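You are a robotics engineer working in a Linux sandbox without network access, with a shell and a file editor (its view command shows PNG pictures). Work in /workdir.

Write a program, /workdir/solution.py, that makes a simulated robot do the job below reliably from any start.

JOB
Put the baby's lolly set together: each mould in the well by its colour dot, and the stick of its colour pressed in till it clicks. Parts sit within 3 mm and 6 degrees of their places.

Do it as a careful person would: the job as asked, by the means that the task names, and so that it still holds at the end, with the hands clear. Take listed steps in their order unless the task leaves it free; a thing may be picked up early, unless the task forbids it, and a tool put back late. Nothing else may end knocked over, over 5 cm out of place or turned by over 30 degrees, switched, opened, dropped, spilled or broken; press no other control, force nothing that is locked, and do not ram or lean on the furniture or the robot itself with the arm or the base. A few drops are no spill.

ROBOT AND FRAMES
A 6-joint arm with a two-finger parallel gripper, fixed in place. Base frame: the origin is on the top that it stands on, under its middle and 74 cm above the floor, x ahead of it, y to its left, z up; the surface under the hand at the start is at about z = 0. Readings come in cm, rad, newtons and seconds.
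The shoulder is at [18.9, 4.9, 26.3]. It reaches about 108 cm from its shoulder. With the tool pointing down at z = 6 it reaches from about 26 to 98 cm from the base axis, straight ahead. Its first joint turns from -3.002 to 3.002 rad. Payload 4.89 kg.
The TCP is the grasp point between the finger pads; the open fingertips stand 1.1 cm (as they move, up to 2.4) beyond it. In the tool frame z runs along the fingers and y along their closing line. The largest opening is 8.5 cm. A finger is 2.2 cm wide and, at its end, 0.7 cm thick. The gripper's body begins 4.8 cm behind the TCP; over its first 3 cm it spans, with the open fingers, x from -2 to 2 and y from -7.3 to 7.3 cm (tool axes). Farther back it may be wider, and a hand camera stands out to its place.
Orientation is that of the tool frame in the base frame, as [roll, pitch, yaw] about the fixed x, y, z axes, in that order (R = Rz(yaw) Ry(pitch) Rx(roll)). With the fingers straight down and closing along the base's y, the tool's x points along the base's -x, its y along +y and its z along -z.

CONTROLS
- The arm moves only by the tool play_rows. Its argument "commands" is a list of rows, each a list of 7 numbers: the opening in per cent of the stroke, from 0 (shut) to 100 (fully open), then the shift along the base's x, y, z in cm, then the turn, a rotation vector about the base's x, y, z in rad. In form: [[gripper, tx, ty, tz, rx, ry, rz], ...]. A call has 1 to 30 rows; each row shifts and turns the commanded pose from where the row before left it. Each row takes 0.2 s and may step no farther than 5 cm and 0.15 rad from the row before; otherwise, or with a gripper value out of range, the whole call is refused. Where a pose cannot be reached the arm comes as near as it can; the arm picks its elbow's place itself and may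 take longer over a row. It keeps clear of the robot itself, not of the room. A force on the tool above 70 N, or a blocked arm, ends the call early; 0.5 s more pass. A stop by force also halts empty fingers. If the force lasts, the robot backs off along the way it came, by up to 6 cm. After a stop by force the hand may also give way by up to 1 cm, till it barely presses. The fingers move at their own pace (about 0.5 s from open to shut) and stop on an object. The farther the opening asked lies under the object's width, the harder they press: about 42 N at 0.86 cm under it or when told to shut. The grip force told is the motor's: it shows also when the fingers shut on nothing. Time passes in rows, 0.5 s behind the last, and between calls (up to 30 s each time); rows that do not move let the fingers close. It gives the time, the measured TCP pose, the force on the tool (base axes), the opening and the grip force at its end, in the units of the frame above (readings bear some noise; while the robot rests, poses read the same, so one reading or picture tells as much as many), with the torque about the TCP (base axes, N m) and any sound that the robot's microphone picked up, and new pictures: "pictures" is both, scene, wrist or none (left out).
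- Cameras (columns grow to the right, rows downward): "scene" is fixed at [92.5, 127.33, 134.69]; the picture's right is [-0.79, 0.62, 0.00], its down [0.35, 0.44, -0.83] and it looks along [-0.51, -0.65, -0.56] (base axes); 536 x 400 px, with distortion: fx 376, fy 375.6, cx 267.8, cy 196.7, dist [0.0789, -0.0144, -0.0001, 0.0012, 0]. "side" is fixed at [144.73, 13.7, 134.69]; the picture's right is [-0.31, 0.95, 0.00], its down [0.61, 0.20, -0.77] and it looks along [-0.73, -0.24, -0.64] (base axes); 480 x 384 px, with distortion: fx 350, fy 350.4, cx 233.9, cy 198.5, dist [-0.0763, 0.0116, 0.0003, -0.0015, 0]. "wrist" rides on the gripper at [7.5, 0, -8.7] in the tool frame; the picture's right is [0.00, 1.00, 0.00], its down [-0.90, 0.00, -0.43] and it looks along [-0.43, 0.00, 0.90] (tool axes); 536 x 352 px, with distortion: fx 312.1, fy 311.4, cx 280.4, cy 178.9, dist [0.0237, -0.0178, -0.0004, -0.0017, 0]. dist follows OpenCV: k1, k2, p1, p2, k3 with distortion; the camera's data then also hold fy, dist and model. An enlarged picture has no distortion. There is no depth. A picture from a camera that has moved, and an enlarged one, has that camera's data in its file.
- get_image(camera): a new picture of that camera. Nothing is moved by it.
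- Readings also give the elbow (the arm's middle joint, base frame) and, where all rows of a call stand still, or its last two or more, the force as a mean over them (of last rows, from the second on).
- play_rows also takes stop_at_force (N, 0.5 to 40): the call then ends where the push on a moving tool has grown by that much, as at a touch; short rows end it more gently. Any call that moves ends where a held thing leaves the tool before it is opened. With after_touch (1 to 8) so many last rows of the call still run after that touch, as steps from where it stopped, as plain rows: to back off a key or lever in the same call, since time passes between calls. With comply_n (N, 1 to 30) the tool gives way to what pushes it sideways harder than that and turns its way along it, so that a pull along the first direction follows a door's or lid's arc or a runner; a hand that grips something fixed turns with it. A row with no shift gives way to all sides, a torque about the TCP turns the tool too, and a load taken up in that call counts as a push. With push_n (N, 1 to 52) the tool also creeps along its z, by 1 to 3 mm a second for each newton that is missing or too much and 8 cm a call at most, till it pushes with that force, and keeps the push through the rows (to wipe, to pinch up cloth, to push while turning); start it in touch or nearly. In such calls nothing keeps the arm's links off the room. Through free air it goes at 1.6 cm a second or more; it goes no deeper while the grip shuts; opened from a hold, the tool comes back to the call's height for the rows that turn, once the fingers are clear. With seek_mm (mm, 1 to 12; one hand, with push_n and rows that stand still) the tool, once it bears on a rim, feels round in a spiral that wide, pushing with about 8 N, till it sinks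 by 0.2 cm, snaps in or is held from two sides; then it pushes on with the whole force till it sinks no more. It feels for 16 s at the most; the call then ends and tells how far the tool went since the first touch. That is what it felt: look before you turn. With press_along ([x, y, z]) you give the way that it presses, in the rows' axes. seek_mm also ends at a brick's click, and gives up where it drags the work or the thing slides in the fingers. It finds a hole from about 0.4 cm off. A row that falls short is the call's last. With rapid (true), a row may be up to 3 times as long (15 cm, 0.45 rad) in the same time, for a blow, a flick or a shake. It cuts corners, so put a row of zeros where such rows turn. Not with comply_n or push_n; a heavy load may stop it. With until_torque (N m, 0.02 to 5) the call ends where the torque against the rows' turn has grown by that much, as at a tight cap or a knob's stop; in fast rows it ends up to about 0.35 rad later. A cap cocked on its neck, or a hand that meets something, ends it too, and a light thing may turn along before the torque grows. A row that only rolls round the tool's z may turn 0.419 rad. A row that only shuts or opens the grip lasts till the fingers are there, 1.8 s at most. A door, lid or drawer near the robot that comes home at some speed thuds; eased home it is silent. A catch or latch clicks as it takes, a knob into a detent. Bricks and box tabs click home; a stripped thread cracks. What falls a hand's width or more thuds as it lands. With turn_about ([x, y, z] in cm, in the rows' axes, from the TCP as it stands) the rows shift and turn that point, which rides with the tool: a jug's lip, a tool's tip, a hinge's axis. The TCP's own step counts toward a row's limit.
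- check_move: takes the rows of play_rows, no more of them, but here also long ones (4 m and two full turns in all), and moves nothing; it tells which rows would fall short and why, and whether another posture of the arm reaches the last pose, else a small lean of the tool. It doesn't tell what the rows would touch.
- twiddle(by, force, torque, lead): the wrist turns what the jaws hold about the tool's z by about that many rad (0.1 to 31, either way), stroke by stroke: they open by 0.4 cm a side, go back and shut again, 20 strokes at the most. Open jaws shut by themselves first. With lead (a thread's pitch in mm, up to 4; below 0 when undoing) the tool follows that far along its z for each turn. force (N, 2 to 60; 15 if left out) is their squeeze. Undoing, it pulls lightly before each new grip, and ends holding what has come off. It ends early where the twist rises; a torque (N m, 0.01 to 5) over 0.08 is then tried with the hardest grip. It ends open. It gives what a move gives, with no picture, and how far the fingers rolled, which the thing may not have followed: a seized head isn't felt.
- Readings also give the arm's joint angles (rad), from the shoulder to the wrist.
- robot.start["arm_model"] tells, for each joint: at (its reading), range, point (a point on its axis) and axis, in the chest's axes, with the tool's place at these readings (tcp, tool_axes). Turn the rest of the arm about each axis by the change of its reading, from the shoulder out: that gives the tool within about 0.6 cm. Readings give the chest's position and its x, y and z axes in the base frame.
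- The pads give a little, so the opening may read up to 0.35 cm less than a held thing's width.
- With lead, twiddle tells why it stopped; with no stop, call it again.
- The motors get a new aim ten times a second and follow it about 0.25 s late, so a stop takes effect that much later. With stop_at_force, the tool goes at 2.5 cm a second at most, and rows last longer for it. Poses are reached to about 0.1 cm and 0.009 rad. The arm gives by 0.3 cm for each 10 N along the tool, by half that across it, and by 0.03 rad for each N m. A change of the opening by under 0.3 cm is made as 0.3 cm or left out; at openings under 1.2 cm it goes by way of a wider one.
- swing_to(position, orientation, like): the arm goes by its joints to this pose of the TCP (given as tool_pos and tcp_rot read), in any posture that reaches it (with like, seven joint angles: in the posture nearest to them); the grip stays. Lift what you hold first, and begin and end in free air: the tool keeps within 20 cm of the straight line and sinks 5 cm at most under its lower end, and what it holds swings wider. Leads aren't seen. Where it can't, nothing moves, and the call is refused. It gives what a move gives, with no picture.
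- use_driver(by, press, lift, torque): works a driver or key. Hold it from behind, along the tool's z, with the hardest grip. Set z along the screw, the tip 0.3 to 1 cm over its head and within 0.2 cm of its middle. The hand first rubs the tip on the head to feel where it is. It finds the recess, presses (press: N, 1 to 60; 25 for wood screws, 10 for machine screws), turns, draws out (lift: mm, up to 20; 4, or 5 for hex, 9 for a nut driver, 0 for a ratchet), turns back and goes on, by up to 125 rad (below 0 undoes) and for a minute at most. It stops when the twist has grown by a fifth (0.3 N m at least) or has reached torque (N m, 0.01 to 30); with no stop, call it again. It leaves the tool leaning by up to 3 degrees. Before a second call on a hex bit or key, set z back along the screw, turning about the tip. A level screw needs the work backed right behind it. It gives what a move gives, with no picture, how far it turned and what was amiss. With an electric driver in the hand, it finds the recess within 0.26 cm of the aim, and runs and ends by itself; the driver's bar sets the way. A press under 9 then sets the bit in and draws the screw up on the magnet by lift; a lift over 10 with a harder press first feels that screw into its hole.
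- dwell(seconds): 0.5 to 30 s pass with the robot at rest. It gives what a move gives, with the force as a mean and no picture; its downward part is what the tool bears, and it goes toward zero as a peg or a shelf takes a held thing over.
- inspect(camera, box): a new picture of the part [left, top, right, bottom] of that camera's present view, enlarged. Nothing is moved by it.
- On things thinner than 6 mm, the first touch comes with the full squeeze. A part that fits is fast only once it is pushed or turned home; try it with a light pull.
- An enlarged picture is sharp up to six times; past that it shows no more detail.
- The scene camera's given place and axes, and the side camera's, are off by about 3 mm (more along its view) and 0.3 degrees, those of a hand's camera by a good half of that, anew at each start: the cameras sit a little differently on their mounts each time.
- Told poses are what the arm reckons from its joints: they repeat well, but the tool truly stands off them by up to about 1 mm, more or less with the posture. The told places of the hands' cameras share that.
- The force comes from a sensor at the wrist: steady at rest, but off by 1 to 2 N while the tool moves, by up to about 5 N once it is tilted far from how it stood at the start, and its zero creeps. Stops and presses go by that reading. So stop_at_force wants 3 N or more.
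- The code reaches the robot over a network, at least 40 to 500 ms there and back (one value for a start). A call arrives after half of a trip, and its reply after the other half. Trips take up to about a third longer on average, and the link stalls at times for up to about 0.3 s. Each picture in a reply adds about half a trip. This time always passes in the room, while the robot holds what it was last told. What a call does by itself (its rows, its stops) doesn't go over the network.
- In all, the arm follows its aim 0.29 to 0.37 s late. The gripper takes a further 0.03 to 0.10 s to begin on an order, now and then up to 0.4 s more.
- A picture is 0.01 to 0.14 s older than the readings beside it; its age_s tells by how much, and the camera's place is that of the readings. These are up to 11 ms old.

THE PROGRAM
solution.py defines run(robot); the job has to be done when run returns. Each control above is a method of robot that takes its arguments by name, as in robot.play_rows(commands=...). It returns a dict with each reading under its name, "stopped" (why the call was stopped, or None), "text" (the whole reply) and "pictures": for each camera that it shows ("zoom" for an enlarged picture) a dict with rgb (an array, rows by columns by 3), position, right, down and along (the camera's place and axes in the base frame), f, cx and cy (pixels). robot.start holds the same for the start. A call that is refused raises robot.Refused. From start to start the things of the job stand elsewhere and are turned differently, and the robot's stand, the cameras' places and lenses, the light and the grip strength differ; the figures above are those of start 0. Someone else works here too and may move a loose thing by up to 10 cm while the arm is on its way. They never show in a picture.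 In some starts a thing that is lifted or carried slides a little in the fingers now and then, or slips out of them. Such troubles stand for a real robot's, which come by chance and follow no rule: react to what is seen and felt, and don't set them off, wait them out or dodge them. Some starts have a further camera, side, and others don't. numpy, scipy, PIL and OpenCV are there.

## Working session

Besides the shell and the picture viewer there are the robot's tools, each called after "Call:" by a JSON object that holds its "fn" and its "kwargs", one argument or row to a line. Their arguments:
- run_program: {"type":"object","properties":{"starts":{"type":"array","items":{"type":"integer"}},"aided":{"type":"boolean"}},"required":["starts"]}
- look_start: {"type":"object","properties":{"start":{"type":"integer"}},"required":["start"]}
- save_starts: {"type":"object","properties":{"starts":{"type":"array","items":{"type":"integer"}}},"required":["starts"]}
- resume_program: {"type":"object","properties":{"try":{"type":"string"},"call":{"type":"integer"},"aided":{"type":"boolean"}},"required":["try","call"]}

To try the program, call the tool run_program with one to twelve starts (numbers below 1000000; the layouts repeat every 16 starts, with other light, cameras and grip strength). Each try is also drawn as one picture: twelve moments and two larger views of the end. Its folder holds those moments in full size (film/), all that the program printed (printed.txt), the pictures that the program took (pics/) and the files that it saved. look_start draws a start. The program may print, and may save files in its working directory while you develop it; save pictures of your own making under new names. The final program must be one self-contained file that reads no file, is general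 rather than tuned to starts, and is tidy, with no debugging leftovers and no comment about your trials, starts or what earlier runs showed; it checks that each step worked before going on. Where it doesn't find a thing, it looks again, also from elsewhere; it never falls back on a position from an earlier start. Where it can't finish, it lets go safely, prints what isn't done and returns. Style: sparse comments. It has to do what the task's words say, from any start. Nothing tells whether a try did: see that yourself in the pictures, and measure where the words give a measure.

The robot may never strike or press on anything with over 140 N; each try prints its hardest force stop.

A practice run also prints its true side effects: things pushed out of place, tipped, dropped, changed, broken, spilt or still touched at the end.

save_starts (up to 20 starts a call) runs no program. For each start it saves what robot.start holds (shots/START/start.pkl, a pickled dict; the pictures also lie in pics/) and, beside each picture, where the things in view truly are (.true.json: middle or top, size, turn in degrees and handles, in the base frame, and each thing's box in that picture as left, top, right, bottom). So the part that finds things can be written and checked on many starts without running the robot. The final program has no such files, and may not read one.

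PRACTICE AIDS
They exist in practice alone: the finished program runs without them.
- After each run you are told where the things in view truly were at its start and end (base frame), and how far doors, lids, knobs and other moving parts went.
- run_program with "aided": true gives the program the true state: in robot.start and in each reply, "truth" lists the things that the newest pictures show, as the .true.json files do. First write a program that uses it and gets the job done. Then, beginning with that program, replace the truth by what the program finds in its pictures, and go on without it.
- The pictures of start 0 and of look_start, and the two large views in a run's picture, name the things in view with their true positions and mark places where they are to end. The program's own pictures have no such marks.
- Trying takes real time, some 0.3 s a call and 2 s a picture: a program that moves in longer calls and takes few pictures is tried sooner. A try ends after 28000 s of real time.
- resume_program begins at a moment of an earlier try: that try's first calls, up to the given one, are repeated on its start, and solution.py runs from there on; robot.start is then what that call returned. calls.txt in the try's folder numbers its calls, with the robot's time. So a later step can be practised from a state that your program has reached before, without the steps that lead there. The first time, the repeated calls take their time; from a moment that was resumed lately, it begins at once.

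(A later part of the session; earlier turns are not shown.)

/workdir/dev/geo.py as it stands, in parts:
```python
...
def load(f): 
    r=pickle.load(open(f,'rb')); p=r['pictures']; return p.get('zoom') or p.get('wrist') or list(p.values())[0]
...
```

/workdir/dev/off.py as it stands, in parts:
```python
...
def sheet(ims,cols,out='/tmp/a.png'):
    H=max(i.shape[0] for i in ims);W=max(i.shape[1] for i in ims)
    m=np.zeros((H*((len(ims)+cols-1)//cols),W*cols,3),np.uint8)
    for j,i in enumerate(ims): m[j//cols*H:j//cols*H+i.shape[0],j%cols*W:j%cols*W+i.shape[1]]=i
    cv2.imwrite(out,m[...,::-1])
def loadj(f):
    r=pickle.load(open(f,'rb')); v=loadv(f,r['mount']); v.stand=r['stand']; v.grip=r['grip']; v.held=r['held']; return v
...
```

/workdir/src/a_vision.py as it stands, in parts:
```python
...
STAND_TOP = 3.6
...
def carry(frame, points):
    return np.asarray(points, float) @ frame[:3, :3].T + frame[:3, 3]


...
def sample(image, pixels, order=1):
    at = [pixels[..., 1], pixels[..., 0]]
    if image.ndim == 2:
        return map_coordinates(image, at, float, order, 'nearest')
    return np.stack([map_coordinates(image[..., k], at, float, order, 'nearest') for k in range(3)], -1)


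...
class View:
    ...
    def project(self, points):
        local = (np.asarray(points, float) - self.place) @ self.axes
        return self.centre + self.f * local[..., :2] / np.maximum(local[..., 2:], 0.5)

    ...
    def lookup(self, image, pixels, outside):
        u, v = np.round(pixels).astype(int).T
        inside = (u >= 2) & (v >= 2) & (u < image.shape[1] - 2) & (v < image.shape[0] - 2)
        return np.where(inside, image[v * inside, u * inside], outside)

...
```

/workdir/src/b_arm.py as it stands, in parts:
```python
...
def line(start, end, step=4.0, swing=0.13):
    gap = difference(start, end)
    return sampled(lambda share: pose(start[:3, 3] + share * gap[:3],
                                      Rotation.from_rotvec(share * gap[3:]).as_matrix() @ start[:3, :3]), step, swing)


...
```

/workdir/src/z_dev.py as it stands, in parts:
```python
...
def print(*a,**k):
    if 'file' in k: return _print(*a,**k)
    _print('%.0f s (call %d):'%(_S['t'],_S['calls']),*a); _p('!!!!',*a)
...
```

Call:
{"fn": "run_program", "kwargs": {
  "starts": [0,1,2,3],
  "aided": true
}}

```text
start 0: the program ran to its end; ended at 697 s after 967 calls; force stops 0; side effects: none; picture: runs/016_start0/film.png
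truly, at the start (base frame, cm): lolly stand middle [46.7, -23.5, 1.8], turned 180.0 degrees; red lolly mould middle [83.2, -29.0, 3.5], turned -170.0 degrees; yellow lolly mould middle [70.8, -22.1, 3.5], turned -170.0 degrees; green lolly mould middle [81.6, -20.1, 3.5], turned -170.0 degrees; blue lolly mould middle [72.4, -30.9, 3.5], turned -170.0 degrees; purple lolly mould middle [77.0, -25.5, 3.5], turned -170.0 degrees; red lolly stick middle [15.8, -37.7, 5.1], turned -96.0 degrees; yellow lolly stick middle [17.6, -21.6, 5.1], turned -96.0 degrees; green lolly stick middle [16.4, -32.3, 5.1], turned -96.0 degrees; blue lolly stick middle [18.2, -16.2, 5.1], turned -96.0 degrees; purple lolly stick middle [17.0, -27.0, 5.1], turned -96.0 degrees; leaflet middle [46.9, -50.1, 13.3], turned 179.0 degrees; cream stick tray middle [17.0, -27.0, 2.8], turned 174.0 degrees
truly, at the end (base frame, cm): lolly stand middle [46.7, -23.5, 1.8], turned 180.0 degrees; red lolly mould middle [58.2, -24.3, 3.9], turned -179.0 degrees; yellow lolly mould middle [52.4, -24.2, 3.9], turned -180.0 degrees; green lolly mould middle [46.6, -24.3, 3.9], turned 179.0 degrees; blue lolly mould middle [39.1, -22.0, 4.8], turned 169.0 degrees; purple lolly mould middle [77.0, -25.5, 3.5], turned -170.0 degrees; red lolly stick middle [43.8, -32.6, 1.9], turned -53.0 degrees; yellow lolly stick middle [52.4, -24.2, 6.5], turned 0.0 degrees; green lolly stick middle [41.7, -37.5, 1.9], turned 120.0 degrees; blue lolly stick middle [18.2, -16.2, 5.1], turned -97.0 degrees; purple lolly stick middle [17.0, -26.9, 5.1], turned -96.0 degrees; leaflet middle [46.9, -50.1, 13.3], turned 179.0 degrees; cream stick tray middle [17.0, -26.9, 2.8], turned 173.0 degrees; cream mould tray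 middle [77.0, -25.5, 0.7], turned -170.0 degrees
mould
416 s (call 283): blue mould: there is no room to grasp the blue mould
420 s (call 291): blue mould: there is no room to grasp the blue mould
424 s (call 299): blue mould: there is no room to grasp the blue mould
428 s (call 348): purple mould: there is no room to grasp the purple mould
446 s (call 397): purple mould: there is no room to grasp the purple mould
462 s (call 446): purple mould: there is no room to grasp the purple mould
480 s (call 495): purple mould: there is no room to grasp the purple mould
497 s (call 544): purple mould: there is no room to grasp the purple mould
514 s (call 593): purple mould: there is no room to grasp the purple mould
536 s (call 598): red stick: there is no room to grasp the red stick
539 s (call 600): red stick: there is no room to grasp the red stick
542 s (call 602): red stick: there is no room to grasp the red stick
544 s (call 604): red stick: there is no room to grasp the red stick
547 s (call 606): red stick: there is no room to grasp the red stick
549 s (call 608): red stick: there is no room to grasp the red stick
552 s (call 610): green stick: there is no room to grasp the green stick
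554 s (call 612): green stick: there is no room to grasp the green stick
557 s (call 614): green stick: there is no room to grasp the green stick
559 s (call 616): green stick: there is no room to grasp the green stick
562 s (call 618): green stick: there is no room to grasp the green stick
564 s (call 620): green stick: there is no room to grasp the green stick
566 s (call 628): blue mould: there is no room to grasp the blue mould
571 s (call 636): blue mould: there is no room to grasp the blue mould
575 s (call 644): blue mould: there is no room to grasp the blue mould
579 s (call 652): blue mould: there is no room to grasp the blue mould
583 s (call 660): blue mould: there is no room to grasp the blue mould
588 s (call 668): blue mould: there is no room to grasp the blue mould
592 s (call 717): purple mould: there is no room to grasp the purple mould
609 s (call 766): purple mould: there is no room to grasp the purple mould
626 s (call 815): purple mould: there is no room to grasp the purple mould
644 s (call 864): purple mould: there is no room to grasp the purple mould
661 s (call 913): purple mould: there is no room to grasp the purple mould
678 s (call 962): purple mould: there is no room to grasp the purple mould
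696 s (call 967): Not done: red stick, green stick, blue mould, blue stick, purple mould, purple stick

start 1: the program ran to its end; ended at 599 s after 596 calls; force stops 0; side effects: none; picture: runs/016_start1/film.png
truly, at the start (base frame, cm): lolly stand middle [41.8, 9.1, 1.8], turned -130.0 degrees; red lolly mould middle [75.8, 26.1, 3.5], turned -143.0 degrees; yellow lolly mould middle [61.6, 26.6, 3.5], turned -143.0 degrees; green lolly mould middle [70.3, 33.3, 3.5], turned -143.0 degrees; blue lolly mould middle [67.0, 19.4, 3.5], turned -143.0 degrees; purple lolly mould middle [68.7, 26.4, 3.5], turned -143.0 degrees; red lolly stick middle [34.0, -25.5, 5.1], turned -42.0 degrees; yellow lolly stick middle [22.0, -14.7, 5.1], turned -42.0 degrees; green lolly stick middle [30.0, -21.9, 5.1], turned -42.0 degrees; blue lolly stick middle [18.0, -11.0, 5.1], turned -42.0 degrees; purple lolly stick middle [26.0, -18.3, 5.1], turned -42.0 degrees; cream mould tray middle [68.7, 26.4, 0.7], turned -143.0 degrees
truly, at the end (base frame, cm): lolly stand middle [41.8, 9.1, 1.8], turned -130.0 degrees; red lolly mould middle [49.8, 17.5, 3.9], turned -129.0 degrees; yellow lolly mould middle [46.1, 13.1, 3.9], turned -129.0 degrees; green lolly mould middle [42.4, 8.7, 3.9], turned -129.0 degrees; blue lolly mould middle [38.8, 4.1, 3.9], turned -130.0 degrees; purple lolly mould middle [35.1, -0.4, 3.9], turned -130.0 degrees; red lolly stick middle [34.1, -25.5, 5.1], turned -44.0 degrees; yellow lolly stick middle [55.4, 3.2, 2.6], turned -119.0 degrees; green lolly stick middle [42.3, 8.7, 6.5], turned -129.0 degrees; blue lolly stick middle [18.0, -11.0, 5.1], turned -42.0 degrees; purple lolly stick middle [35.1, -0.4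, 6.5], turned -130.0 degrees; leaflet middle [63.3, -12.4, 13.3], turned -135.0 degrees; cream stick tray middle [26.0, -18.3, 2.8], turned -132.0 degrees; cream mould tray middle [68.7, 26.4, 0.7], turned -143.0 degrees
red stick: the arm was stopped
143 s (call 108): red stick: the stick did not click
147 s (call 115): red stick: the red stick is not where it was
158 s (call 126): red stick: there is no room to grasp the red stick
165 s (call 128): red stick: there is no room to grasp the red stick
167 s (call 130): red stick: there is no room to grasp the red stick
232 s (call 178): yellow stick: the arm was stopped
272 s (call 210): yellow stick: the stick did not click
276 s (call 217): yellow stick: there is no room to grasp the yellow stick
279 s (call 219): yellow stick: there is no room to grasp the yellow stick
282 s (call 221): yellow stick: there is no room to grasp the yellow stick
284 s (call 223): yellow stick: there is no room to grasp the yellow stick
412 s (call 322): blue stick: the arm was stopped
414 s (call 336): blue stick: there is no room to grasp the blue stick
418 s (call 350): blue stick: there is no room to grasp the blue stick
422 s (call 364): blue stick: there is no room to grasp the blue stick
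426 s (call 378): blue stick: there is no room to grasp the blue stick
430 s (call 392): blue stick: there is no room to grasp the blue stick
525 s (call 457): red stick: there is no room to grasp the red stick
527 s (call 459): red stick: there is no room to grasp the red stick
529 s (call 461): red stick: there is no room to grasp the red stick
531 s (call 463): red stick: there is no room to grasp the red stick
533 s (call 465): red stick: there is no room to grasp the red stick
535 s (call 467): red stick: there is no room to grasp the red stick
537 s (call 469): yellow stick: there is no room to grasp the yellow stick
540 s (call 471): yellow stick: there is no room to grasp the yellow stick
543 s (call 473): yellow stick: there is no room to grasp the yellow stick
546 s (call 475): yellow stick: there is no room to grasp the yellow stick
549 s (call 477): yellow stick: there is no room to grasp the yellow stick
552 s (call 479): yellow stick: there is no room to grasp the yellow stick
569 s (call 491): blue stick: the arm was stopped
571 s (call 507): blue stick: there is no room to grasp the blue stick
575 s (call 523): blue stick: there is no room to grasp the blue stick
580 s (call 539): blue stick: there is no room to grasp the blue stick
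584 s (call 555): blue stick: there is no room to grasp the blue stick
588 s (call 571): blue stick: there is no room to grasp the blue stick
598 s (call 576): Not done: red stick, yellow stick, blue stick

start 2: the program ran to its end; ended at 460 s after 346 calls; force stops 0; side effects: none; picture: runs/016_start2/film.png
truly, at the start (base frame, cm): lolly stand middle [50.3, -26.2, 1.8], turned 176.0 degrees; red lolly mould middle [87.3, -34.7, 3.5], turned -172.0 degrees; yellow lolly mould middle [75.1, -27.4, 3.5], turned -172.0 degrees; green lolly mould middle [86.0, -25.8, 3.5], turned -172.0 degrees; blue lolly mould middle [76.4, -36.3, 3.5], turned -172.0 degrees; purple lolly mould middle [81.2, -31.0, 3.5], turned -172.0 degrees; red lolly stick middle [22.1, -41.3, 5.1], turned -92.0 degrees; yellow lolly stick middle [22.6, -25.1, 5.1], turned -92.0 degrees; green lolly stick middle [22.2, -35.9, 5.1], turned -92.0 degrees; blue lolly stick middle [22.7, -19.7, 5.1], turned -92.0 degrees; purple lolly stick middle [22.4, -30.5, 5.1], turned -92.0 degrees
truly, at the end (base frame, cm): lolly stand middle [50.3, -26.2, 1.8], turned 176.0 degrees; red lolly mould middle [61.8, -27.9, 3.9], turned 176.0 degrees; yellow lolly mould middle [56.0, -27.4, 3.9], turned 176.0 degrees; green lolly mould middle [49.6, -28.2, 5.2], turned 173.0 degrees; blue lolly mould middle [44.4, -26.6, 3.9], turned 176.0 degrees; purple lolly mould middle [38.6, -26.1, 3.9], turned 172.0 degrees; red lolly stick middle [61.8, -27.8, 6.6], turned 176.0 degrees; yellow lolly stick middle [56.0, -27.3, 6.6], turned -4.0 degrees; green lolly stick middle [22.2, -35.9, 5.1], turned -92.0 degrees; blue lolly stick middle [44.4, -26.6, 6.6], turned -4.0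 degrees; purple lolly stick middle [32.2, -19.7, 1.9], turned 82.0 degrees; leaflet middle [50.2, -53.5, 13.3], turned 180.0 degrees; cream stick tray middle [22.4, -30.6, 2.8], turned 178.0 degrees; cream mould tray middle [81.2, -31.0, 0.7], turned -172.0 degrees
217 s (call 171): green mould: the green mould slipped out
227 s (call 182): green mould: there is no room to grasp the green mould
259 s (call 184): green mould: there is no room to grasp the green mould
261 s (call 186): green mould: there is no room to grasp the green mould
263 s (call 188): green mould: there is no room to grasp the green mould
266 s (call 190): green mould: there is no room to grasp the green mould
399 s (call 295): purple stick: the purple stick slipped out
409 s (call 306): purple stick: there is no room to grasp the purple stick
421 s (call 308): purple stick: there is no room to grasp the purple stick
423 s (call 310): purple stick: there is no room to grasp the purple stick
425 s (call 312): purple stick: there is no room to grasp the purple stick
427 s (call 314): purple stick: there is no room to grasp the purple stick
433 s (call 319): green mould: there is no room to grasp the green mould
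436 s (call 321): green mould: there is no room to grasp the green mould
438 s (call 323): green mould: there is no room to grasp the green mould
440 s (call 325): green mould: there is no room to grasp the green mould
442 s (call 327): green mould: there is no room to grasp the green mould
445 s (call 329): green mould: there is no room to grasp the green mould
447 s (call 331): purple stick: there is no room to grasp the purple stick
449 s (call 333): purple stick: there is no room to grasp the purple stick
451 s (call 335): purple stick: there is no room to grasp the purple stick
453 s (call 337): purple stick: there is no room to grasp the purple stick
455 s (call 339): purple stick: there is no room to grasp the purple stick
457 s (call 341): purple stick: there is no room to grasp the purple stick
460 s (call 346): Not done: green mould, green stick, purple stick

start 3: the program ran to its end; ended at 783 s after 484 calls; force stops 0; side effects: none; picture: runs/016_start3/film.png
truly, at the start (base frame, cm): lolly stand middle [49.3, -19.2, 1.8], turned -161.0 degrees; red lolly mould middle [84.9, -21.5, 3.5], turned -168.0 degrees; yellow lolly mould middle [72.3, -15.0, 3.5], turned -168.0 degrees; green lolly mould middle [83.0, -12.7, 3.5], turned -168.0 degrees; blue lolly mould middle [74.2, -23.8, 3.5], turned -168.0 degrees; purple lolly mould middle [78.6, -18.2, 3.5], turned -168.0 degrees; red lolly stick middle [18.5, -34.4, 5.1], turned -102.0 degrees; yellow lolly stick middle [21.8, -18.5, 5.1], turned -102.0 degrees; green lolly stick middle [19.6, -29.1, 5.1], turned -102.0 degrees; blue lolly stick middle [22.9, -13.2, 5.1], turned -102.0 degrees; purple lolly stick middle [20.7, -23.8, 5.1], turned -102.0 degrees; leaflet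 middle [50.2, -46.4, 13.3], turned 180.0 degrees; cream mould tray middle [78.6, -18.2, 0.7], turned -168.0 degrees; cream stick tray middle [20.7, -23.8, 2.8], turned 168.0 degrees
truly, at the end (base frame, cm): lolly stand middle [49.3, -19.2, 1.8], turned -161.0 degrees; red lolly mould middle [60.4, -16.0, 3.9], turned -162.0 degrees; yellow lolly mould middle [55.1, -17.9, 3.9], turned -159.0 degrees; green lolly mould middle [49.5, -19.9, 3.9], turned -160.0 degrees; blue lolly mould middle [44.0, -21.8, 3.9], turned -161.0 degrees; purple lolly mould middle [38.6, -23.8, 3.9], turned -161.0 degrees; red lolly stick middle [60.4, -16.0, 6.5], turned 20.0 degrees; yellow lolly stick middle [55.0, -17.9, 6.6], turned 21.0 degrees; green lolly stick middle [46.6, -31.9, 1.9], turned 107.0 degrees; blue lolly stick middle [44.0, -21.8, 6.6], turned 20.0 degrees; purple lolly stick middle [30.1, -32.9, 1.9], turned -32.0 degrees; leaflet middle [50.2, -46.4, 13.3], turned -180.0 degrees; cream stick tray middle [20.7, -23.8, 2.8], turned 168.0 degrees; cream mould tray middle [78.6, -18.2, 0.7], turned -168.0 degrees
80 s (call 50): red mould: the red mould slipped out
139 s (call 84): red mould: the mould did not go into its well
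163 s (call 97): red mould: the mould did not go into its well
192 s (call 112): red mould: the red mould is not where it was
209 s (call 123): red mould: there is no room to grasp the red mould
216 s (call 125): red mould: there is no room to grasp the red mould
387 s (call 238): green stick: the green stick slipped out
400 s (call 249): green stick: there is no room to grasp the green stick
423 s (call 251): green stick: there is no room to grasp the green stick
426 s (call 253): green stick: there is no room to grasp the green stick
428 s (call 255): green stick: there is no room to grasp the green stick
431 s (call 257): green stick: there is no room to grasp the green stick
608 s (call 370): purple stick: the purple stick slipped out
623 s (call 381): purple stick: there is no room to grasp the purple stick
631 s (call 383): purple stick: there is no room to grasp the purple stick
634 s (call 385): purple stick: there is no room to grasp the purple stick
636 s (call 387): purple stick: there is no room to grasp the purple stick
639 s (call 389): purple stick: there is no room to grasp the purple stick
749 s (call 457): green stick: there is no room to grasp the green stick
752 s (call 459): green stick: there is no room to grasp the green stick
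754 s (call 461): green stick: there is no room to grasp the green stick
757 s (call 463): green stick: there is no room to grasp the green stick
759 s (call 465): green stick: there is no room to grasp the green stick
762 s (call 467): green stick: there is no room to grasp the green stick
764 s (call 469): purple stick: there is no room to grasp the purple stick
767 s (call 471): purple stick: there is no room to grasp the purple stick
770 s (call 473): purple stick: there is no room to grasp the purple stick
772 s (call 475): purple stick: there is no room to grasp the purple stick
775 s (call 477): purple stick: there is no room to grasp the purple stick
777 s (call 479): purple stick: there is no room to grasp the purple stick
783 s (call 484): Not done: green stick, purple stick
```

```bash
cd /workdir; grep -h DROP runs/016_start*/trace.txt; echo; grep -B14 -A16 -m1 "DROP" runs/016_start1/trace.txt | cut -c1-200
```

```text
 116.8 DROP red stick 0.62
 314.1 DROP green stick 0.18
 372.4 DROP blue mould 0.78
 101.8 DROP red stick 0.01
 232.4 DROP yellow stick 0.75
 216.8 DROP green mould 0.90
 398.6 DROP purple stick 0.73
  79.5 DROP red mould 0.67
 386.9 DROP green stick 0.82
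 608.5 DROP purple stick 0.22

  87.5 #65 _follow<approach 20 [30.65 -28.79 17.86] F [0.3 -1.5 0.1] M [0.13 0.05 0.07] w 2.77 0.1 j7 -2.309 
  87.5 #66 LOOK v019 pick<handle drift [-0.04 0.02 0.01] bearing 226 slant 25
  87.5      fit remeasure<pick red stick score 1.00 [34.07 -25.44 4.95] yaw -41.8 tilt 0.1 | err [0.07 0.06 -0.15] yaw 0.2 true tilt 0 moved [0.089 0.042]
  90.8 #67 _follow<pick 12 [32.42 -27.20 12.88] F [1.6 -1.3 -0.2] M [0.12 0.20 0.12] w 2.77 0.0 j7 -2.285 
  90.8 #68 LOOK v020 pick<handle drift [-0.04 0.01 0.00] bearing 228 slant 25
  90.8      fit remeasure<pick red stick score 1.00 [34.07 -25.42 4.98] yaw -42.4 tilt 0.1 | err [0.07 0.08 -0.12] yaw -0.4 true tilt 0 moved [0.038 0.011]
  93.6 #69 _follow<pick 9 [33.70 -25.72 8.87] F [1.1 -2.0 0.0] M [0.21 0.14 0.13] w 2.77 0.0 j7 -2.243 
  93.6 #70 LOOK v021 pick<handle drift [-0.03 0.04 0.03] bearing 228 slant 25
  93.6      fit remeasure<pick red stick score 1.00 [34.08 -25.39 5.07] yaw -42.2 tilt 0.1 | err [0.08 0.11 -0.03] yaw -0.2 true tilt 0 moved [0.090 0.005]
  94.7 #71 _follow<pick 1 [33.71 -25.72 8.88] F [0.8 -2.0 -0.1] M [0.22 0.12 0.12] w 2.77 0.1 j7 -2.243 
  96.2 #72 _follow<clasp 3 [33.71 -25.72 8.88] F [1.1 -2.3 0.4] M [0.22 0.16 0.15] w 1.22 27.8 j7 -2.243 
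  98.6 #73 _follow<deliver 8 [33.71 -25.65 20.40] F [1.0 -1.3 -0.9] M [0.15 0.10 0.06] w 1.22 28.4 j7 -2.241 
 100.2 #75 _follow<travel 3 [33.71 -25.67 20.39] F [1.1 -1.4 -0.5] M [0.14 0.14 0.08] w 2.2 0.1 j7 -2.241 heard: thud
 101.8 #76 _follow<travel 3 [33.71 -25.66 20.39] F [1.1 -1.1 -0.6] M [0.12 0.12 0.07] w 0.42 0.1 j7 -2.241 
 101.8 DROP red stick 0.01
 101.8 !!!! red stick: the arm was stopped
 102.7 #77 _follow<withdraw 1 [33.71 -25.66 20.39] F [1.1 -1.0 -0.6] M [0.11 0.13 0.05] w 0.42 0.1 j7 -2.241 
 103.6 #78 _follow<deliver 1 [33.71 -25.66 20.39] F [1.2 -1.2 -0.6] M [0.14 0.14 0.07] w 0.42 0.1 j7 -2.241 
 107.7 #80 _follow<travel 16 [44.82 14.24 19.69] F [0.2 -1.5 0.5] M [0.20 0.01 -0.02] w 0.42 0.0 j7 0.67 
 107.7 #81 LOOK v022 see_stand<deliver drift [0.02 0.03 -0.04] bearing 141 slant 6
 107.7    SLID red stick [1.18 -0.00 3.69] -> [-18.26 -37.49 12.96] true tilt 0 thought 31
 107.7      stand True 5 [41.82 9.17 3.60] 50.47 shift [-0.004 0.031 0.000] mount [-0.10 -0.04 -0.16]
 110.3 #84 _follow<travel 7 [49.40 17.95 20.50] F [1.0 -1.2 0.3] M [0.13 0.12 0.03] w 0.42 0.1 j7 0.929 
 110.3 #85 LOOK v023 deliver<handle drift [-0.03 0.03 0.04] bearing 141 slant 25
 110.3    SLID red stick [-18.26 -37.49 12.96] -> [-7.82 -43.25 20.67] true tilt 0 thought 0
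 110.3      stand False 0 [41.82 9.17 3.60] 50.47 shift [0.000 0.000 0.000] mount [-0.10 -0.04 -0.16]
 110.3      fit check_grip<deliver red stick score 0.51 [49.12 18.32 18.88] yaw -129.6 tilt 2.9 | err [15.02 43.82 13.78] yaw -85.6 true tilt 0 slide [-0.07 0.11 -2.42 0.00 -0.05 0.00]
 113.5 #86 _follow<deliver 10 [49.42 17.94 15.96] F [0.8 -0.1 1.1] M [0.03 0.14 0.00] w 0.42 0.1 j7 0.927 
 115.8 #87 _follow<deliver 8 [49.44 17.95 13.09] F [0.6 0.3 0.9] M [-0.03 0.10 0.00] w 0.42 0.1 j7 0.927 
 117.4 #88 _follow<press 4 [49.48 17.95 12.65] F [1.8 0.0 1.1] M [0.02 0.26 -0.05] w 0.42 0.0 j7 0.927 
 118.9 #89 _follow<press 4 [49.48 17.97 12.22] F [2.3 -0.8 1.2] M [0.13 0.32 -0.01] w 0.42 0.1 j7 0.927 
```

```bash
cd /workdir; for s in 0 2 3; do echo == $s; awk '/DROP/{p=1;n=0} p&&/DROP|find |MOVED|!!!!/{print; if(/no room/){p=0}}' runs/016_start$s/trace.txt | cut -c1-170 | head -42; done
```

```text
== 0
 116.8 DROP red stick 0.62
 116.8 !!!! red stick: the red stick slipped out
 129.6      find red stick 1.00 [38.54 -35.45 1.99] yaw -28.5 tilt 108.8 | err [0.04 -0.05 -0.61] yaw -0.5 true tilt 109
 129.6      find red stick 1.00 [38.60 -35.26 2.92] yaw 153.1 tilt 91.6 | err [0.10 0.14 0.32] yaw 1.1 true tilt 109
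 129.6      find red stick 0.98 [38.58 -35.34 2.56] yaw 153.2 tilt 91.8 | err [0.08 0.06 -0.04] yaw 1.2 true tilt 109
 129.6      find red stick 0.59 [39.64 -34.33 -1.04] yaw 148.6 tilt 24.7 | err [1.14 1.07 -3.64] yaw -3.4 true tilt 109
 129.6      find green mould 0.00 [15.22 -32.38 3.27] yaw 117.3 tilt 0.0 | err [-66.38 -12.28 -0.23] yaw -72.7 true tilt 0
 129.6      find green mould 0.00 [13.82 -31.97 1.89] yaw -75.9 tilt 87.1 | err [-67.78 -11.87 -1.61] yaw -85.9 true tilt 0
 129.6      find green mould 0.00 [13.32 -33.45 1.30] yaw 22.2 tilt 88.2 | err [-68.28 -13.35 -2.20] yaw 12.2 true tilt 0
 129.6      find green mould 0.00 [17.00 -32.27 6.69] yaw 112.9 tilt 0.0 | err [-64.60 -12.17 3.19] yaw -77.1 true tilt 0
 129.6 !!!! red stick: there is no room to grasp the red stick
 314.1 DROP green stick 0.18
 314.1 !!!! green stick: the green stick slipped out
 327.8      find red stick 1.00 [44.11 -32.63 1.32] yaw -53.6 tilt 108.8 | err [0.31 -0.03 -0.58] yaw -0.6 true tilt 109
 327.8      find red stick 1.00 [44.23 -32.64 1.10] yaw -45.8 tilt 110.8 | err [0.43 -0.04 -0.80] yaw 7.2 true tilt 109
 327.8      find red stick 1.00 [44.09 -32.63 1.37] yaw -52.6 tilt 107.1 | err [0.29 -0.03 -0.53] yaw 0.4 true tilt 109
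 327.8      find red stick 0.63 [40.35 -31.00 5.27] yaw 151.4 tilt 0.0 | err [-3.45 1.60 3.37] yaw 24.4 true tilt 109
 327.8      find green stick 0.99 [41.93 -37.55 1.48] yaw -60.4 tilt 108.9 | err [0.23 -0.05 -0.42] yaw -0.4 true tilt 109
 327.8      find green stick 0.99 [41.91 -37.55 1.52] yaw -69.6 tilt 108.7 | err [0.21 -0.05 -0.38] yaw -9.6 true tilt 109
 327.8      find green stick 0.99 [41.98 -37.56 1.39] yaw -64.2 tilt 108.7 | err [0.28 -0.06 -0.51] yaw -4.2 true tilt 109
 327.8      find green stick 0.41 [38.83 -35.75 5.04] yaw 47.5 tilt 0.0 | err [-2.87 1.75 3.14] yaw -72.5 true tilt 109
 327.8 !!!! green stick: there is no room to grasp the green stick
 372.4 DROP blue mould 0.78
 372.4 !!!! blue mould: the blue mould slipped out
 385.2      find red stick 0.97 [43.75 -32.67 1.44] yaw -53.3 tilt 108.9 | err [-0.05 -0.07 -0.46] yaw -0.3 true tilt 109
 385.2      find red stick 0.82 [43.74 -32.17 3.21] yaw -53.5 tilt 108.9 | err [-0.06 0.43 1.31] yaw -0.5 true tilt 109
 385.2      find red stick 0.79 [43.61 -32.62 0.87] yaw 121.2 tilt 70.0 | err [-0.19 -0.02 -1.03] yaw -5.8 true tilt 109
 385.2      find red stick 0.63 [38.64 -45.97 -1.64] yaw 79.1 tilt 60.9 | err [-5.16 -13.37 -3.54] yaw -47.9 true tilt 109
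 385.2      find green stick 1.00 [41.65 -37.66 1.31] yaw -66.2 tilt 109.9 | err [-0.05 -0.16 -0.59] yaw -6.2 true tilt 109
 385.2      find green stick 1.00 [41.65 -37.64 1.37] yaw -60.1 tilt 108.9 | err [-0.05 -0.14 -0.53] yaw -0.1 true tilt 109
 385.2      find green stick 0.98 [41.66 -37.67 1.32] yaw -92.5 tilt 101.7 | err [-0.04 -0.17 -0.58] yaw -32.5 true tilt 109
 385.2      find green stick 0.48 [41.66 -33.77 5.80] yaw 8.7 tilt 43.8 | err [-0.04 3.73 3.90] yaw 68.7 true tilt 109
 385.2      find blue mould 1.00 [39.07 -21.92 4.94] yaw -172.6 tilt 85.3 | err [-0.03 0.08 0.14] yaw 18.4 true tilt 88
 385.2      find blue mould 1.00 [39.06 -21.92 4.85] yaw 168.6 tilt 88.2 | err [-0.04 0.08 0.05] yaw -0.4 true tilt 88
 385.2      find blue mould 0.96 [38.93 -21.93 4.27] yaw -7.4 tilt 61.9 | err [-0.17 0.07 -0.53] yaw 3.6 true tilt 88
 385.2      find blue mould 0.95 [38.88 -21.91 3.60] yaw 167.0 tilt 88.4 | err [-0.22 0.09 -1.20] yaw -2.0 true tilt 88
 385.2 !!!! blue mould: there is no room to grasp the blue mould
== 2
 216.8 DROP green mould 0.90
 216.8 !!!! green mould: the green mould slipped out
 227.2      find green mould 0.99 [49.60 -28.10 4.26] yaw -5.1 tilt 61.5 | err [0.00 0.10 -0.94] yaw 0.9 true tilt 63
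 227.2      find green mould 0.98 [49.60 -28.12 4.31] yaw -6.1 tilt 64.7 | err [0.00 0.08 -0.89] yaw -0.1 true tilt 63
 227.2      find green mould 0.98 [49.60 -28.14 4.93] yaw -9.5 tilt 72.2 | err [-0.00 0.06 -0.27] yaw -3.5 true tilt 63
 227.2      find green mould 0.90 [49.64 -27.90 6.19] yaw -17.4 tilt 88.2 | err [0.04 0.30 0.99] yaw -11.4 true tilt 63
 227.2      find green stick 1.00 [21.99 -35.99 4.66] yaw 87.7 tilt 0.0 | err [-0.21 -0.09 -0.44] yaw -0.3 true tilt 0
 227.2      find green stick 0.83 [19.63 -36.65 2.13] yaw 85.9 tilt 127.1 | err [-2.57 -0.75 -2.97] yaw -2.1 true tilt 0
 227.2      find green stick 0.80 [17.25 -37.89 -0.19] yaw 83.2 tilt 69.2 | err [-4.95 -1.99 -5.29] yaw -4.8 true tilt 0
 227.2      find green stick 0.63 [48.82 -29.50 1.35] yaw -13.8 tilt 22.8 | err [26.62 6.40 -3.75] yaw 78.2 true tilt 0
 227.2      find blue mould 1.00 [76.76 -36.24 3.07] yaw 9.2 tilt 0.1 | err [0.36 0.06 -0.43] yaw 1.2 true tilt 0
 227.2      find blue mould 1.00 [76.44 -36.11 3.54] yaw 10.8 tilt 1.7 | err [0.04 0.19 0.04] yaw 2.8 true tilt 0
 227.2      find blue mould 0.93 [77.14 -36.34 2.94] yaw -143.9 tilt 104.9 | err [0.74 -0.04 -0.56] yaw 28.1 true tilt 0
 227.2      find blue mould 0.90 [77.14 -36.36 2.93] yaw -143.7 tilt 105.1 | err [0.74 -0.06 -0.57] yaw 28.3 true tilt 0
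 227.2      find blue stick 1.00 [22.36 -19.61 4.57] yaw 88.9 tilt 0.1 | err [-0.34 0.09 -0.53] yaw 0.9 true tilt 0
 227.2      find blue stick 0.77 [72.39 -33.77 9.38] yaw 66.6 tilt 24.6 | err [49.69 -14.07 4.28] yaw -21.4 true tilt 0
 227.2      find blue stick 0.77 [19.92 -18.92 1.27] yaw -70.0 tilt 118.2 | err [-2.78 0.78 -3.83] yaw 22.0 true tilt 0
 227.2      find blue stick 0.61 [81.11 -37.83 -1.05] yaw 172.1 tilt 109.7 | err [58.41 -18.13 -6.15] yaw 84.1 true tilt 0
 227.2      find purple mould 1.00 [81.39 -30.88 3.34] yaw 8.1 tilt 0.0 | err [0.19 0.12 -0.16] yaw 0.1 true tilt 0
 227.2      find purple mould 1.00 [79.15 -30.54 6.58] yaw 21.6 tilt 0.0 | err [-2.05 0.46 3.08] yaw 13.6 true tilt 0
 227.2      find purple mould 1.00 [81.67 -30.95 3.69] yaw -106.0 tilt 93.0 | err [0.47 0.05 0.19] yaw 66.0 true tilt 0
 227.2      find purple mould 0.90 [83.45 -31.22 1.25] yaw -10.2 tilt 88.2 | err [2.25 -0.22 -2.25] yaw -18.2 true tilt 0
 227.2      find purple stick 1.00 [22.11 -30.54 4.62] yaw 87.8 tilt 0.0 | err [-0.29 -0.04 -0.48] yaw -0.2 true tilt 0
 227.2      find purple stick 0.97 [80.28 -30.72 2.63] yaw 71.5 tilt 5.1 | err [57.88 -0.22 -2.47] yaw -16.5 true tilt 0
 227.2      find purple stick 0.97 [80.44 -30.93 3.40] yaw -97.7 tilt 125.3 | err [58.04 -0.43 -1.70] yaw -5.7 true tilt 0
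 227.2      find purple stick 0.97 [82.39 -30.84 1.42] yaw -98.6 tilt 55.5 | err [59.99 -0.34 -3.68] yaw -6.6 true tilt 0
 227.2 !!!! green mould: there is no room to grasp the green mould
 398.6 DROP purple stick 0.73
 398.6 !!!! purple stick: the purple stick slipped out
 409.1      find purple stick 1.00 [32.17 -19.52 1.27] yaw 82.2 tilt 108.9 | err [-0.03 0.18 -0.63] yaw 0.2 true tilt 109
 409.1      find purple stick 1.00 [32.17 -19.51 1.22] yaw 85.2 tilt 108.9 | err [-0.03 0.19 -0.68] yaw 3.2 true tilt 109
 409.1      find purple stick 0.91 [32.14 -19.41 1.09] yaw 165.4 tilt 93.5 | err [-0.06 0.29 -0.81] yaw 83.4 true tilt 109
 409.1      find purple stick 0.62 [30.65 -43.96 3.30] yaw 9.8 tilt 65.5 | err [-1.55 -24.26 1.40] yaw -72.2 true tilt 109
 409.1 !!!! purple stick: there is no room to grasp the purple stick
== 3
  79.5 DROP red mould 0.67
  79.5 !!!! red mould: the red mould slipped out
  92.9      find red mould 1.00 [56.48 -13.31 4.84] yaw 137.1 tilt 84.1 | err [-0.12 -0.01 0.04] yaw 49.1 true tilt 88
  92.9      find red mould 1.00 [56.38 -13.29 4.21] yaw 91.2 tilt 88.4 | err [-0.22 0.01 -0.59] yaw 3.2 true tilt 88
  92.9      find red mould 0.99 [56.48 -13.37 4.87] yaw 88.5 tilt 88.2 | err [-0.12 -0.07 0.07] yaw 0.5 true tilt 88
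  92.9      find red mould 0.91 [56.39 -13.26 4.03] yaw 104.4 tilt 59.5 | err [-0.21 0.04 -0.77] yaw 16.4 true tilt 88
  92.9      find green mould 1.00 [83.15 -12.64 2.82] yaw 13.2 tilt 0.1 | err [0.15 0.06 -0.68] yaw 1.2 true tilt 0
  92.9      find green mould 0.96 [82.95 -12.68 3.23] yaw 11.6 tilt 1.6 | err [-0.05 0.02 -0.27] yaw -0.4 true tilt 0
  92.9      find green mould 0.93 [83.08 -12.65 3.54] yaw -168.1 tilt 124.0 | err [0.08 0.05 0.04] yaw -0.1 true tilt 0
  92.9      find green mould 0.90 [82.62 -12.79 4.40] yaw -166.5 tilt 125.5 | err [-0.38 -0.09 0.90] yaw 1.5 true tilt 0
 139.3 !!!! red mould: the mould did not go into its well
 162.6 !!!! red mould: the mould did not go into its well
 192.4 !!!! red mould: the red mould is not where it was
 208.8      find red mould 1.00 [56.47 -13.49 4.16] yaw 89.1 tilt 88.2 | err [-0.03 -0.09 -0.64] yaw 1.1 true tilt 88
 208.8      find red mould 1.00 [56.48 -13.44 4.72] yaw 88.5 tilt 88.3 | err [-0.02 -0.04 -0.08] yaw 0.5 true tilt 88
 208.8      find red mould 1.00 [56.49 -13.39 5.00] yaw -175.4 tilt 91.1 | err [-0.01 0.01 0.20] yaw -83.4 true tilt 88
 208.8      find red mould 0.80 [56.31 -13.54 3.58] yaw 46.2 tilt 64.1 | err [-0.19 -0.14 -1.22] yaw -41.8 true tilt 88
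 208.8 !!!! red mould: there is no room to grasp the red mould
 386.9 DROP green stick 0.82
 386.9 !!!! green stick: the green stick slipped out
 400.3      find red mould 1.00 [56.80 -13.14 4.73] yaw 86.7 tilt 88.2 | err [-0.10 -0.04 -0.07] yaw -0.3 true tilt 88
 400.3      find red mould 1.00 [56.96 -13.01 4.17] yaw 171.3 tilt 91.1 | err [0.06 0.09 -0.63] yaw 84.3 true tilt 88
 400.3      find red mould 0.87 [56.95 -12.95 4.25] yaw 63.8 tilt 125.5 | err [0.05 0.15 -0.55] yaw -23.2 true tilt 88
 400.3      find red mould 0.57 [53.78 -14.12 14.54] yaw 169.5 tilt 21.3 | err [-3.12 -1.02 9.74] yaw 82.5 true tilt 88
 400.3      find green stick 1.00 [46.59 -32.06 1.64] yaw 107.0 tilt 108.9 | err [-0.01 -0.16 -0.26] yaw 0.0 true tilt 109
 400.3      find green stick 0.89 [46.60 -31.68 3.08] yaw 107.1 tilt 109.3 | err [-0.00 0.22 1.18] yaw 0.1 true tilt 109
 400.3      find green stick 0.84 [46.61 -31.63 3.01] yaw -93.5 tilt 45.0 | err [0.01 0.27 1.11] yaw -20.5 true tilt 109
 400.3      find green stick 0.52 [47.44 -33.03 1.13] yaw 94.2 tilt 32.3 | err [0.84 -1.13 -0.77] yaw -12.8 true tilt 109
 400.3      find blue mould 1.00 [74.27 -23.84 3.31] yaw 13.7 tilt 0.0 | err [0.07 -0.04 -0.19] yaw 1.7 true tilt 0
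 400.3      find blue mould 1.00 [72.16 -23.57 6.66] yaw 27.5 tilt 0.0 | err [-2.04 0.23 3.16] yaw 15.5 true tilt 0
 400.3      find blue mould 0.94 [74.63 -23.87 3.10] yaw -140.5 tilt 108.1 | err [0.43 -0.07 -0.40] yaw 27.5 true tilt 0
 400.3      find blue mould 0.94 [73.72 -23.75 4.64] yaw -129.8 tilt 105.7 | err [-0.48 0.05 1.14] yaw 38.2 true tilt 0
 400.3      find purple mould 0.26 [50.00 -39.43 3.31] yaw 41.3 tilt 0.0 | err [-28.60 -21.23 -0.19] yaw 29.3 true tilt 0
 400.3      find purple mould 0.19 [31.49 -40.47 1.28] yaw -0.7 tilt 88.2 | err [-47.11 -22.27 -2.22] yaw -12.7 true tilt 0
 400.3      find purple mould 0.19 [48.77 -41.11 1.93] yaw 107.7 tilt 87.1 | err [-29.83 -22.91 -1.57] yaw -84.3 true tilt 0
 400.3      find purple mould 0.17 [48.60 -41.05 1.30] yaw -2.5 tilt 88.2 | err [-30.00 -22.85 -2.20] yaw -14.5 true tilt 0
 400.3 !!!! green stick: there is no room to grasp the green stick
 608.5 DROP purple stick 0.22
 608.5 !!!! purple stick: the purple stick slipped out
 623.0      find purple stick 1.00 [30.10 -33.06 1.55] yaw -31.8 tilt 108.9 | err [0.00 -0.16 -0.35] yaw 0.2 true tilt 109
 623.0      find purple stick 1.00 [30.10 -33.04 1.62] yaw -9.6 tilt 109.0 | err [-0.00 -0.14 -0.28] yaw 22.4 true tilt 109
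 623.0      find purple stick 0.95 [30.13 -33.07 1.62] yaw -18.3 tilt 97.6 | err [0.03 -0.17 -0.28] yaw 13.7 true tilt 109
```

```bash
cd /workdir; awk '/DROP red mould/{p=1} p{print; if(/did not go/){exit}}' runs/016_start3/trace.txt | grep -v "find \|stand True\|check " | cut -c1-215 | tail -32
```

```text
  88.8 #58 LOOK v016 seek<handle drift [-0.01 -0.02 -0.02] bearing 160 slant 17
  92.9 #60 _follow<seek 11 [65.48 -14.32 31.49] F [-1.0 -0.5 -0.1] M [0.07 -0.15 0.03] w 1.49 0.1 j7 -1.087 
  92.9 #61 LOOK v017 seek<handle drift [-0.02 0.00 0.01] bearing 223 slant 17
  92.9      fit finds<sort_out red mould score 0.00 [60.43 -16.09 3.90] yaw 19.6 tilt 0.0 | err [3.83 -2.79 -0.90] yaw -68.4 true tilt 88 moved [0.000 0.000]
  92.9      fit finds<sort_out red mould score 0.00 [60.43 -16.09 3.90] yaw 19.6 tilt 0.0 | err [3.83 -2.79 -0.90] yaw -68.4 true tilt 88 moved [0.000 0.000]
  92.9      fit finds<sort_out green mould score 0.00 [49.51 -19.98 3.90] yaw 19.6 tilt 0.0 | err [-33.49 -7.28 0.40] yaw 7.6 true tilt 0 moved [0.000 0.000]
  92.9      fit finds<sort_out green mould score 0.00 [49.51 -19.98 3.90] yaw 19.6 tilt 0.0 | err [-33.49 -7.28 0.40] yaw 7.6 true tilt 0 moved [0.000 0.000]
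 104.6 #65 _follow<approach 10 [57.66 -2.23 12.28] F [-4.3 -1.5 -0.6] M [0.07 -0.38 0.49] w 5.59 0.1 j7 -1.422 
 104.6 #66 LOOK v018 pick<handle drift [-0.00 -0.02 -0.02] bearing 268 slant 53
 104.6      fit remeasure<pick red mould score 0.97 [56.62 -13.09 5.14] yaw 137.3 tilt 84.3 | err [0.02 0.21 0.34] yaw 49.3 true tilt 88 moved [0.397 0.007]
 108.3 #67 _follow<pick 11 [57.34 -6.31 9.25] F [-4.3 -1.1 -0.4] M [0.06 -0.36 0.50] w 5.59 0.1 j7 -1.527 
 108.3 #68 LOOK v019 pick<handle drift [0.02 -0.00 0.01] bearing 268 slant 52
 108.3      fit remeasure<pick red mould score 0.93 [56.60 -13.12 5.08] yaw 137.8 tilt 84.3 | err [0.00 0.18 0.28] yaw 49.8 true tilt 88 moved [0.073 0.003]
 111.9 #69 _follow<pick 10 [56.88 -9.90 6.38] F [-4.2 -1.4 -0.9] M [0.03 -0.33 0.49] w 5.59 0.2 j7 -1.639 
 111.9 #70 LOOK v020 pick<handle drift [0.04 -0.01 -0.04] bearing 268 slant 52
 111.9      fit remeasure<pick red mould score 1.00 [56.59 -13.30 4.92] yaw 138.1 tilt 84.3 | err [-0.01 0.00 0.12] yaw 50.1 true tilt 88 moved [0.235 0.005]
 113.6 #71 _follow<pick 1 [56.83 -10.08 6.26] F [-3.9 -1.4 -1.1] M [0.00 -0.32 0.47] w 5.59 0.0 j7 -1.655 
 115.7 #72 _follow<clasp 3 [56.81 -10.05 6.27] F [-3.8 -1.4 -0.7] M [0.02 -0.31 0.45] w 3.96 18.6 j7 -1.653 
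 118.1 #73 _follow<deliver 7 [56.77 -10.04 15.31] F [-4.2 -1.6 -1.2] M [0.03 -0.36 0.48] w 3.96 18.5 j7 -1.653 
 124.5 #75 _follow<travel 25 [54.39 -16.36 18.98] F [0.1 0.4 -0.1] M [-0.06 0.03 0.02] w 3.96 19.4 j7 0.607 
 124.5 #76 LOOK v021 see_stand<deliver drift [0.00 0.02 0.02] bearing 109 slant 6
 130.0 #79 _follow<travel 16 [59.47 -16.43 18.96] F [0.0 -0.3 -0.9] M [0.04 -0.08 0.02] w 3.96 19.2 j7 -1.025 
 130.0 #80 LOOK v022 deliver<handle drift [0.02 -0.03 -0.01] bearing 199 slant 32
 130.0      stand False 1 [49.23 -19.23 3.60] 19.60 shift [0.000 0.000 0.000] mount [0.15 -0.01 -0.05]
 130.0      fit check_grip<deliver red mould score 0.64 [60.26 -16.22 15.51] yaw 19.0 tilt 1.4 | err [-0.14 -0.12 0.01] yaw 6.0 true tilt 4 slide [0.29 -0.00 -0.09 0.01 -0.03 0.00]
 134.7 #81 _follow<seat 15 [59.44 -16.41 11.46] F [0.2 0.0 -0.8] M [0.01 -0.04 0.02] w 3.96 18.9 j7 -1.033 
 134.7 #82 LOOK v023 seat<deliver drift [-0.00 -0.02 -0.01] bearing 200 slant 32
 134.7      stand False 1 [49.23 -19.23 3.60] 19.60 shift [0.000 0.000 0.000] mount [0.15 -0.01 -0.05]
 134.7      fit check_grip<seat red mould score 0.66 [60.27 -16.19 8.00] yaw 19.5 tilt 0.6 | err [-0.13 -0.09 -0.00] yaw 6.5 true tilt 4 slide [0.22 -0.01 -0.03 0.01 -0.01 0.00]
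 136.9 #83 _follow<seat 2 [59.45 -16.42 11.09] F [0.4 -0.3 -0.7] M [0.05 -0.02 0.04] w 3.96 19.1 j7 -1.033 
 139.3 #84 _follow<seat 18 [59.48 -16.36 9.85] F [0.5 -0.3 -0.4] M [0.10 -0.06 0.05] w 3.96 19.6 j7 -1.035 stopped in row 8: the force on the tool changed by as much as was asked; the commanded pose now lies on the 
 139.3 !!!! red mould: the mould did not go into its well
```

View /workdir/runs/016_start0/film.png

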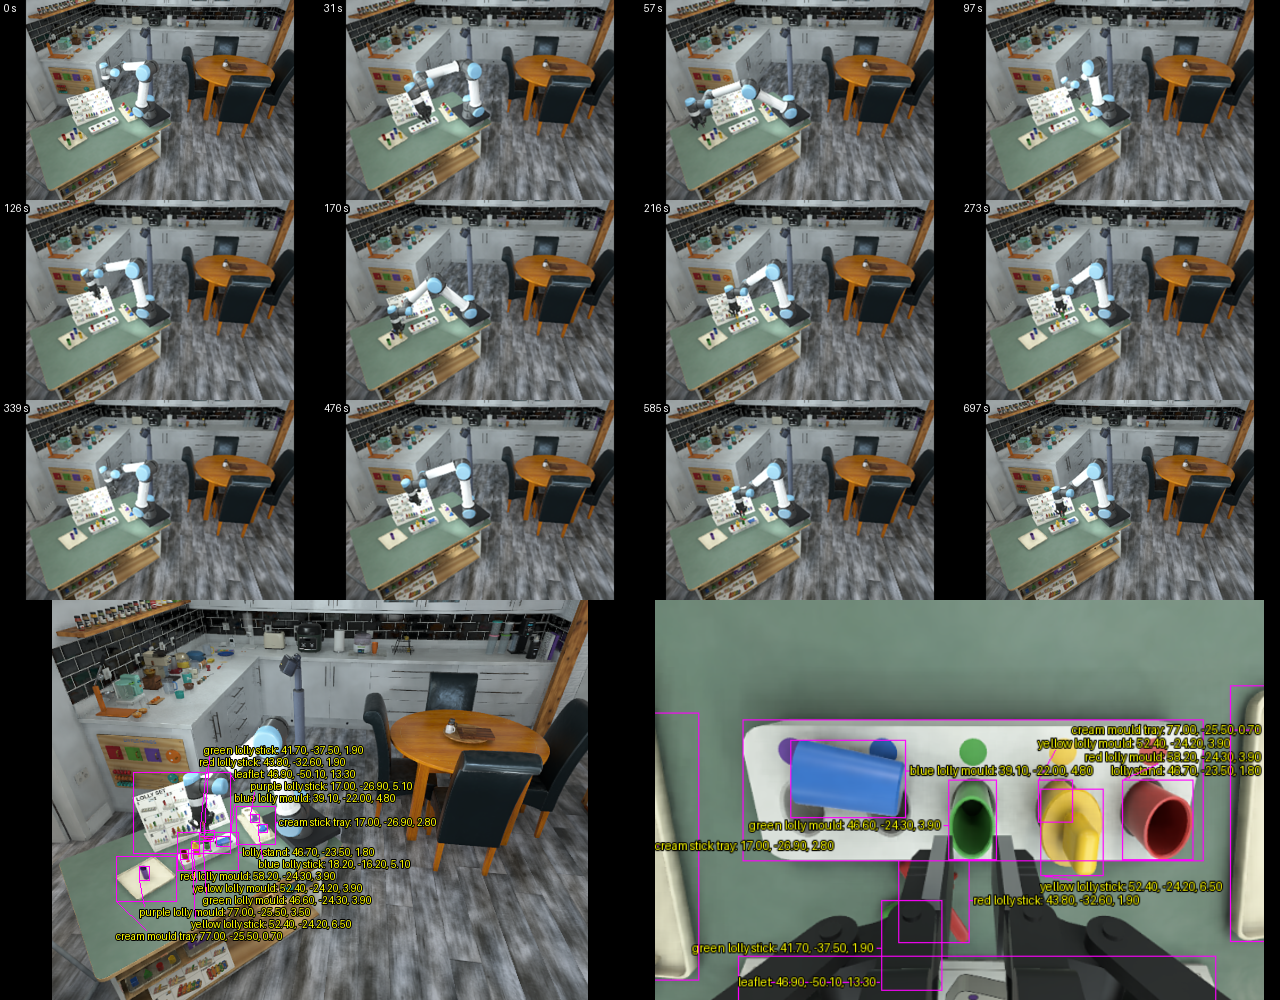

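```bash
cd /workdir; python3 - <<'E'
exec(open('/workdir/dev/off.py').read())
s=pickle.load(open('shots/0/start.pkl','rb')); m=s['arm_model']; print(m)
ims=[]
for D in ('016_start1','016_start3','015_start4052','015_start1001'):
    F=sorted(glob.glob(f'runs/{D}/v0*.pkl'))[:11]; V=[loadj(f) for f in F]; st=V[-1].stand
    xs,ys=np.meshgrid(np.arange(-45,45,.2),np.arange(32,-25,-.2)); P=carry(st,np.c_[xs.ravel(),ys.ravel(),np.full(xs.size,-STAND_TOP)])
    acc=np.zeros((xs.size,3),np.uint8)
    for v in V[6::-1]:
        px=v.project(P); ok=v.lookup(v.fingers,px,1)==0; acc[ok]=sample(v.rgb,px[ok])
    im=acc.reshape(*xs.shape,3).copy()
    for y in (9,20): cv2.line(im,(0,int((32-y)*5)),(450,int((32-y)*5)),(255,0,0),1)
    ims.append(im)
sheet(ims,2)
E
```

```text
{'at': [-1.2062, -0.18727, 0.0, 2.02493, 1.83905, 1.57149, -1.20724], 'range': [[-2.96706, 2.96706], [-1.65806, 1.95477], [0.0, 0.0], [0.03491, 2.86234], [-1.15192, 4.76475], [-2.96706, 2.96706], [-3.05433, 3.05433]], 'point': [[6.0, 0.0, 0.0], [18.89, 4.92, 0.0], [18.89, 4.92, 0.0], [3.83, 7.65, 41.76], [17.31, -27.68, 31.43], [29.18, -23.16, 31.43], [32.74, -32.52, 21.44]], 'axis': [[0.0, 0.0, 1.0], [0.9343, 0.3565, 0.0], [0.0, 0.0, 0.0], [0.9343, 0.3565, 0.0], [-0.9343, -0.3565, 0.0], [-0.3565, 0.9343, -0.0015], [-0.0001, -0.0017, -1.0]], 'slides': [False, False, False, False, False, False, False], 'tcp': [32.74, -32.54, 7.24], 'tool_axes': [[-1.0, -0.001, 0.0001], [-0.001, 1.0, -0.0017], [-0.0001, -0.0017, -1.0]]}
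```

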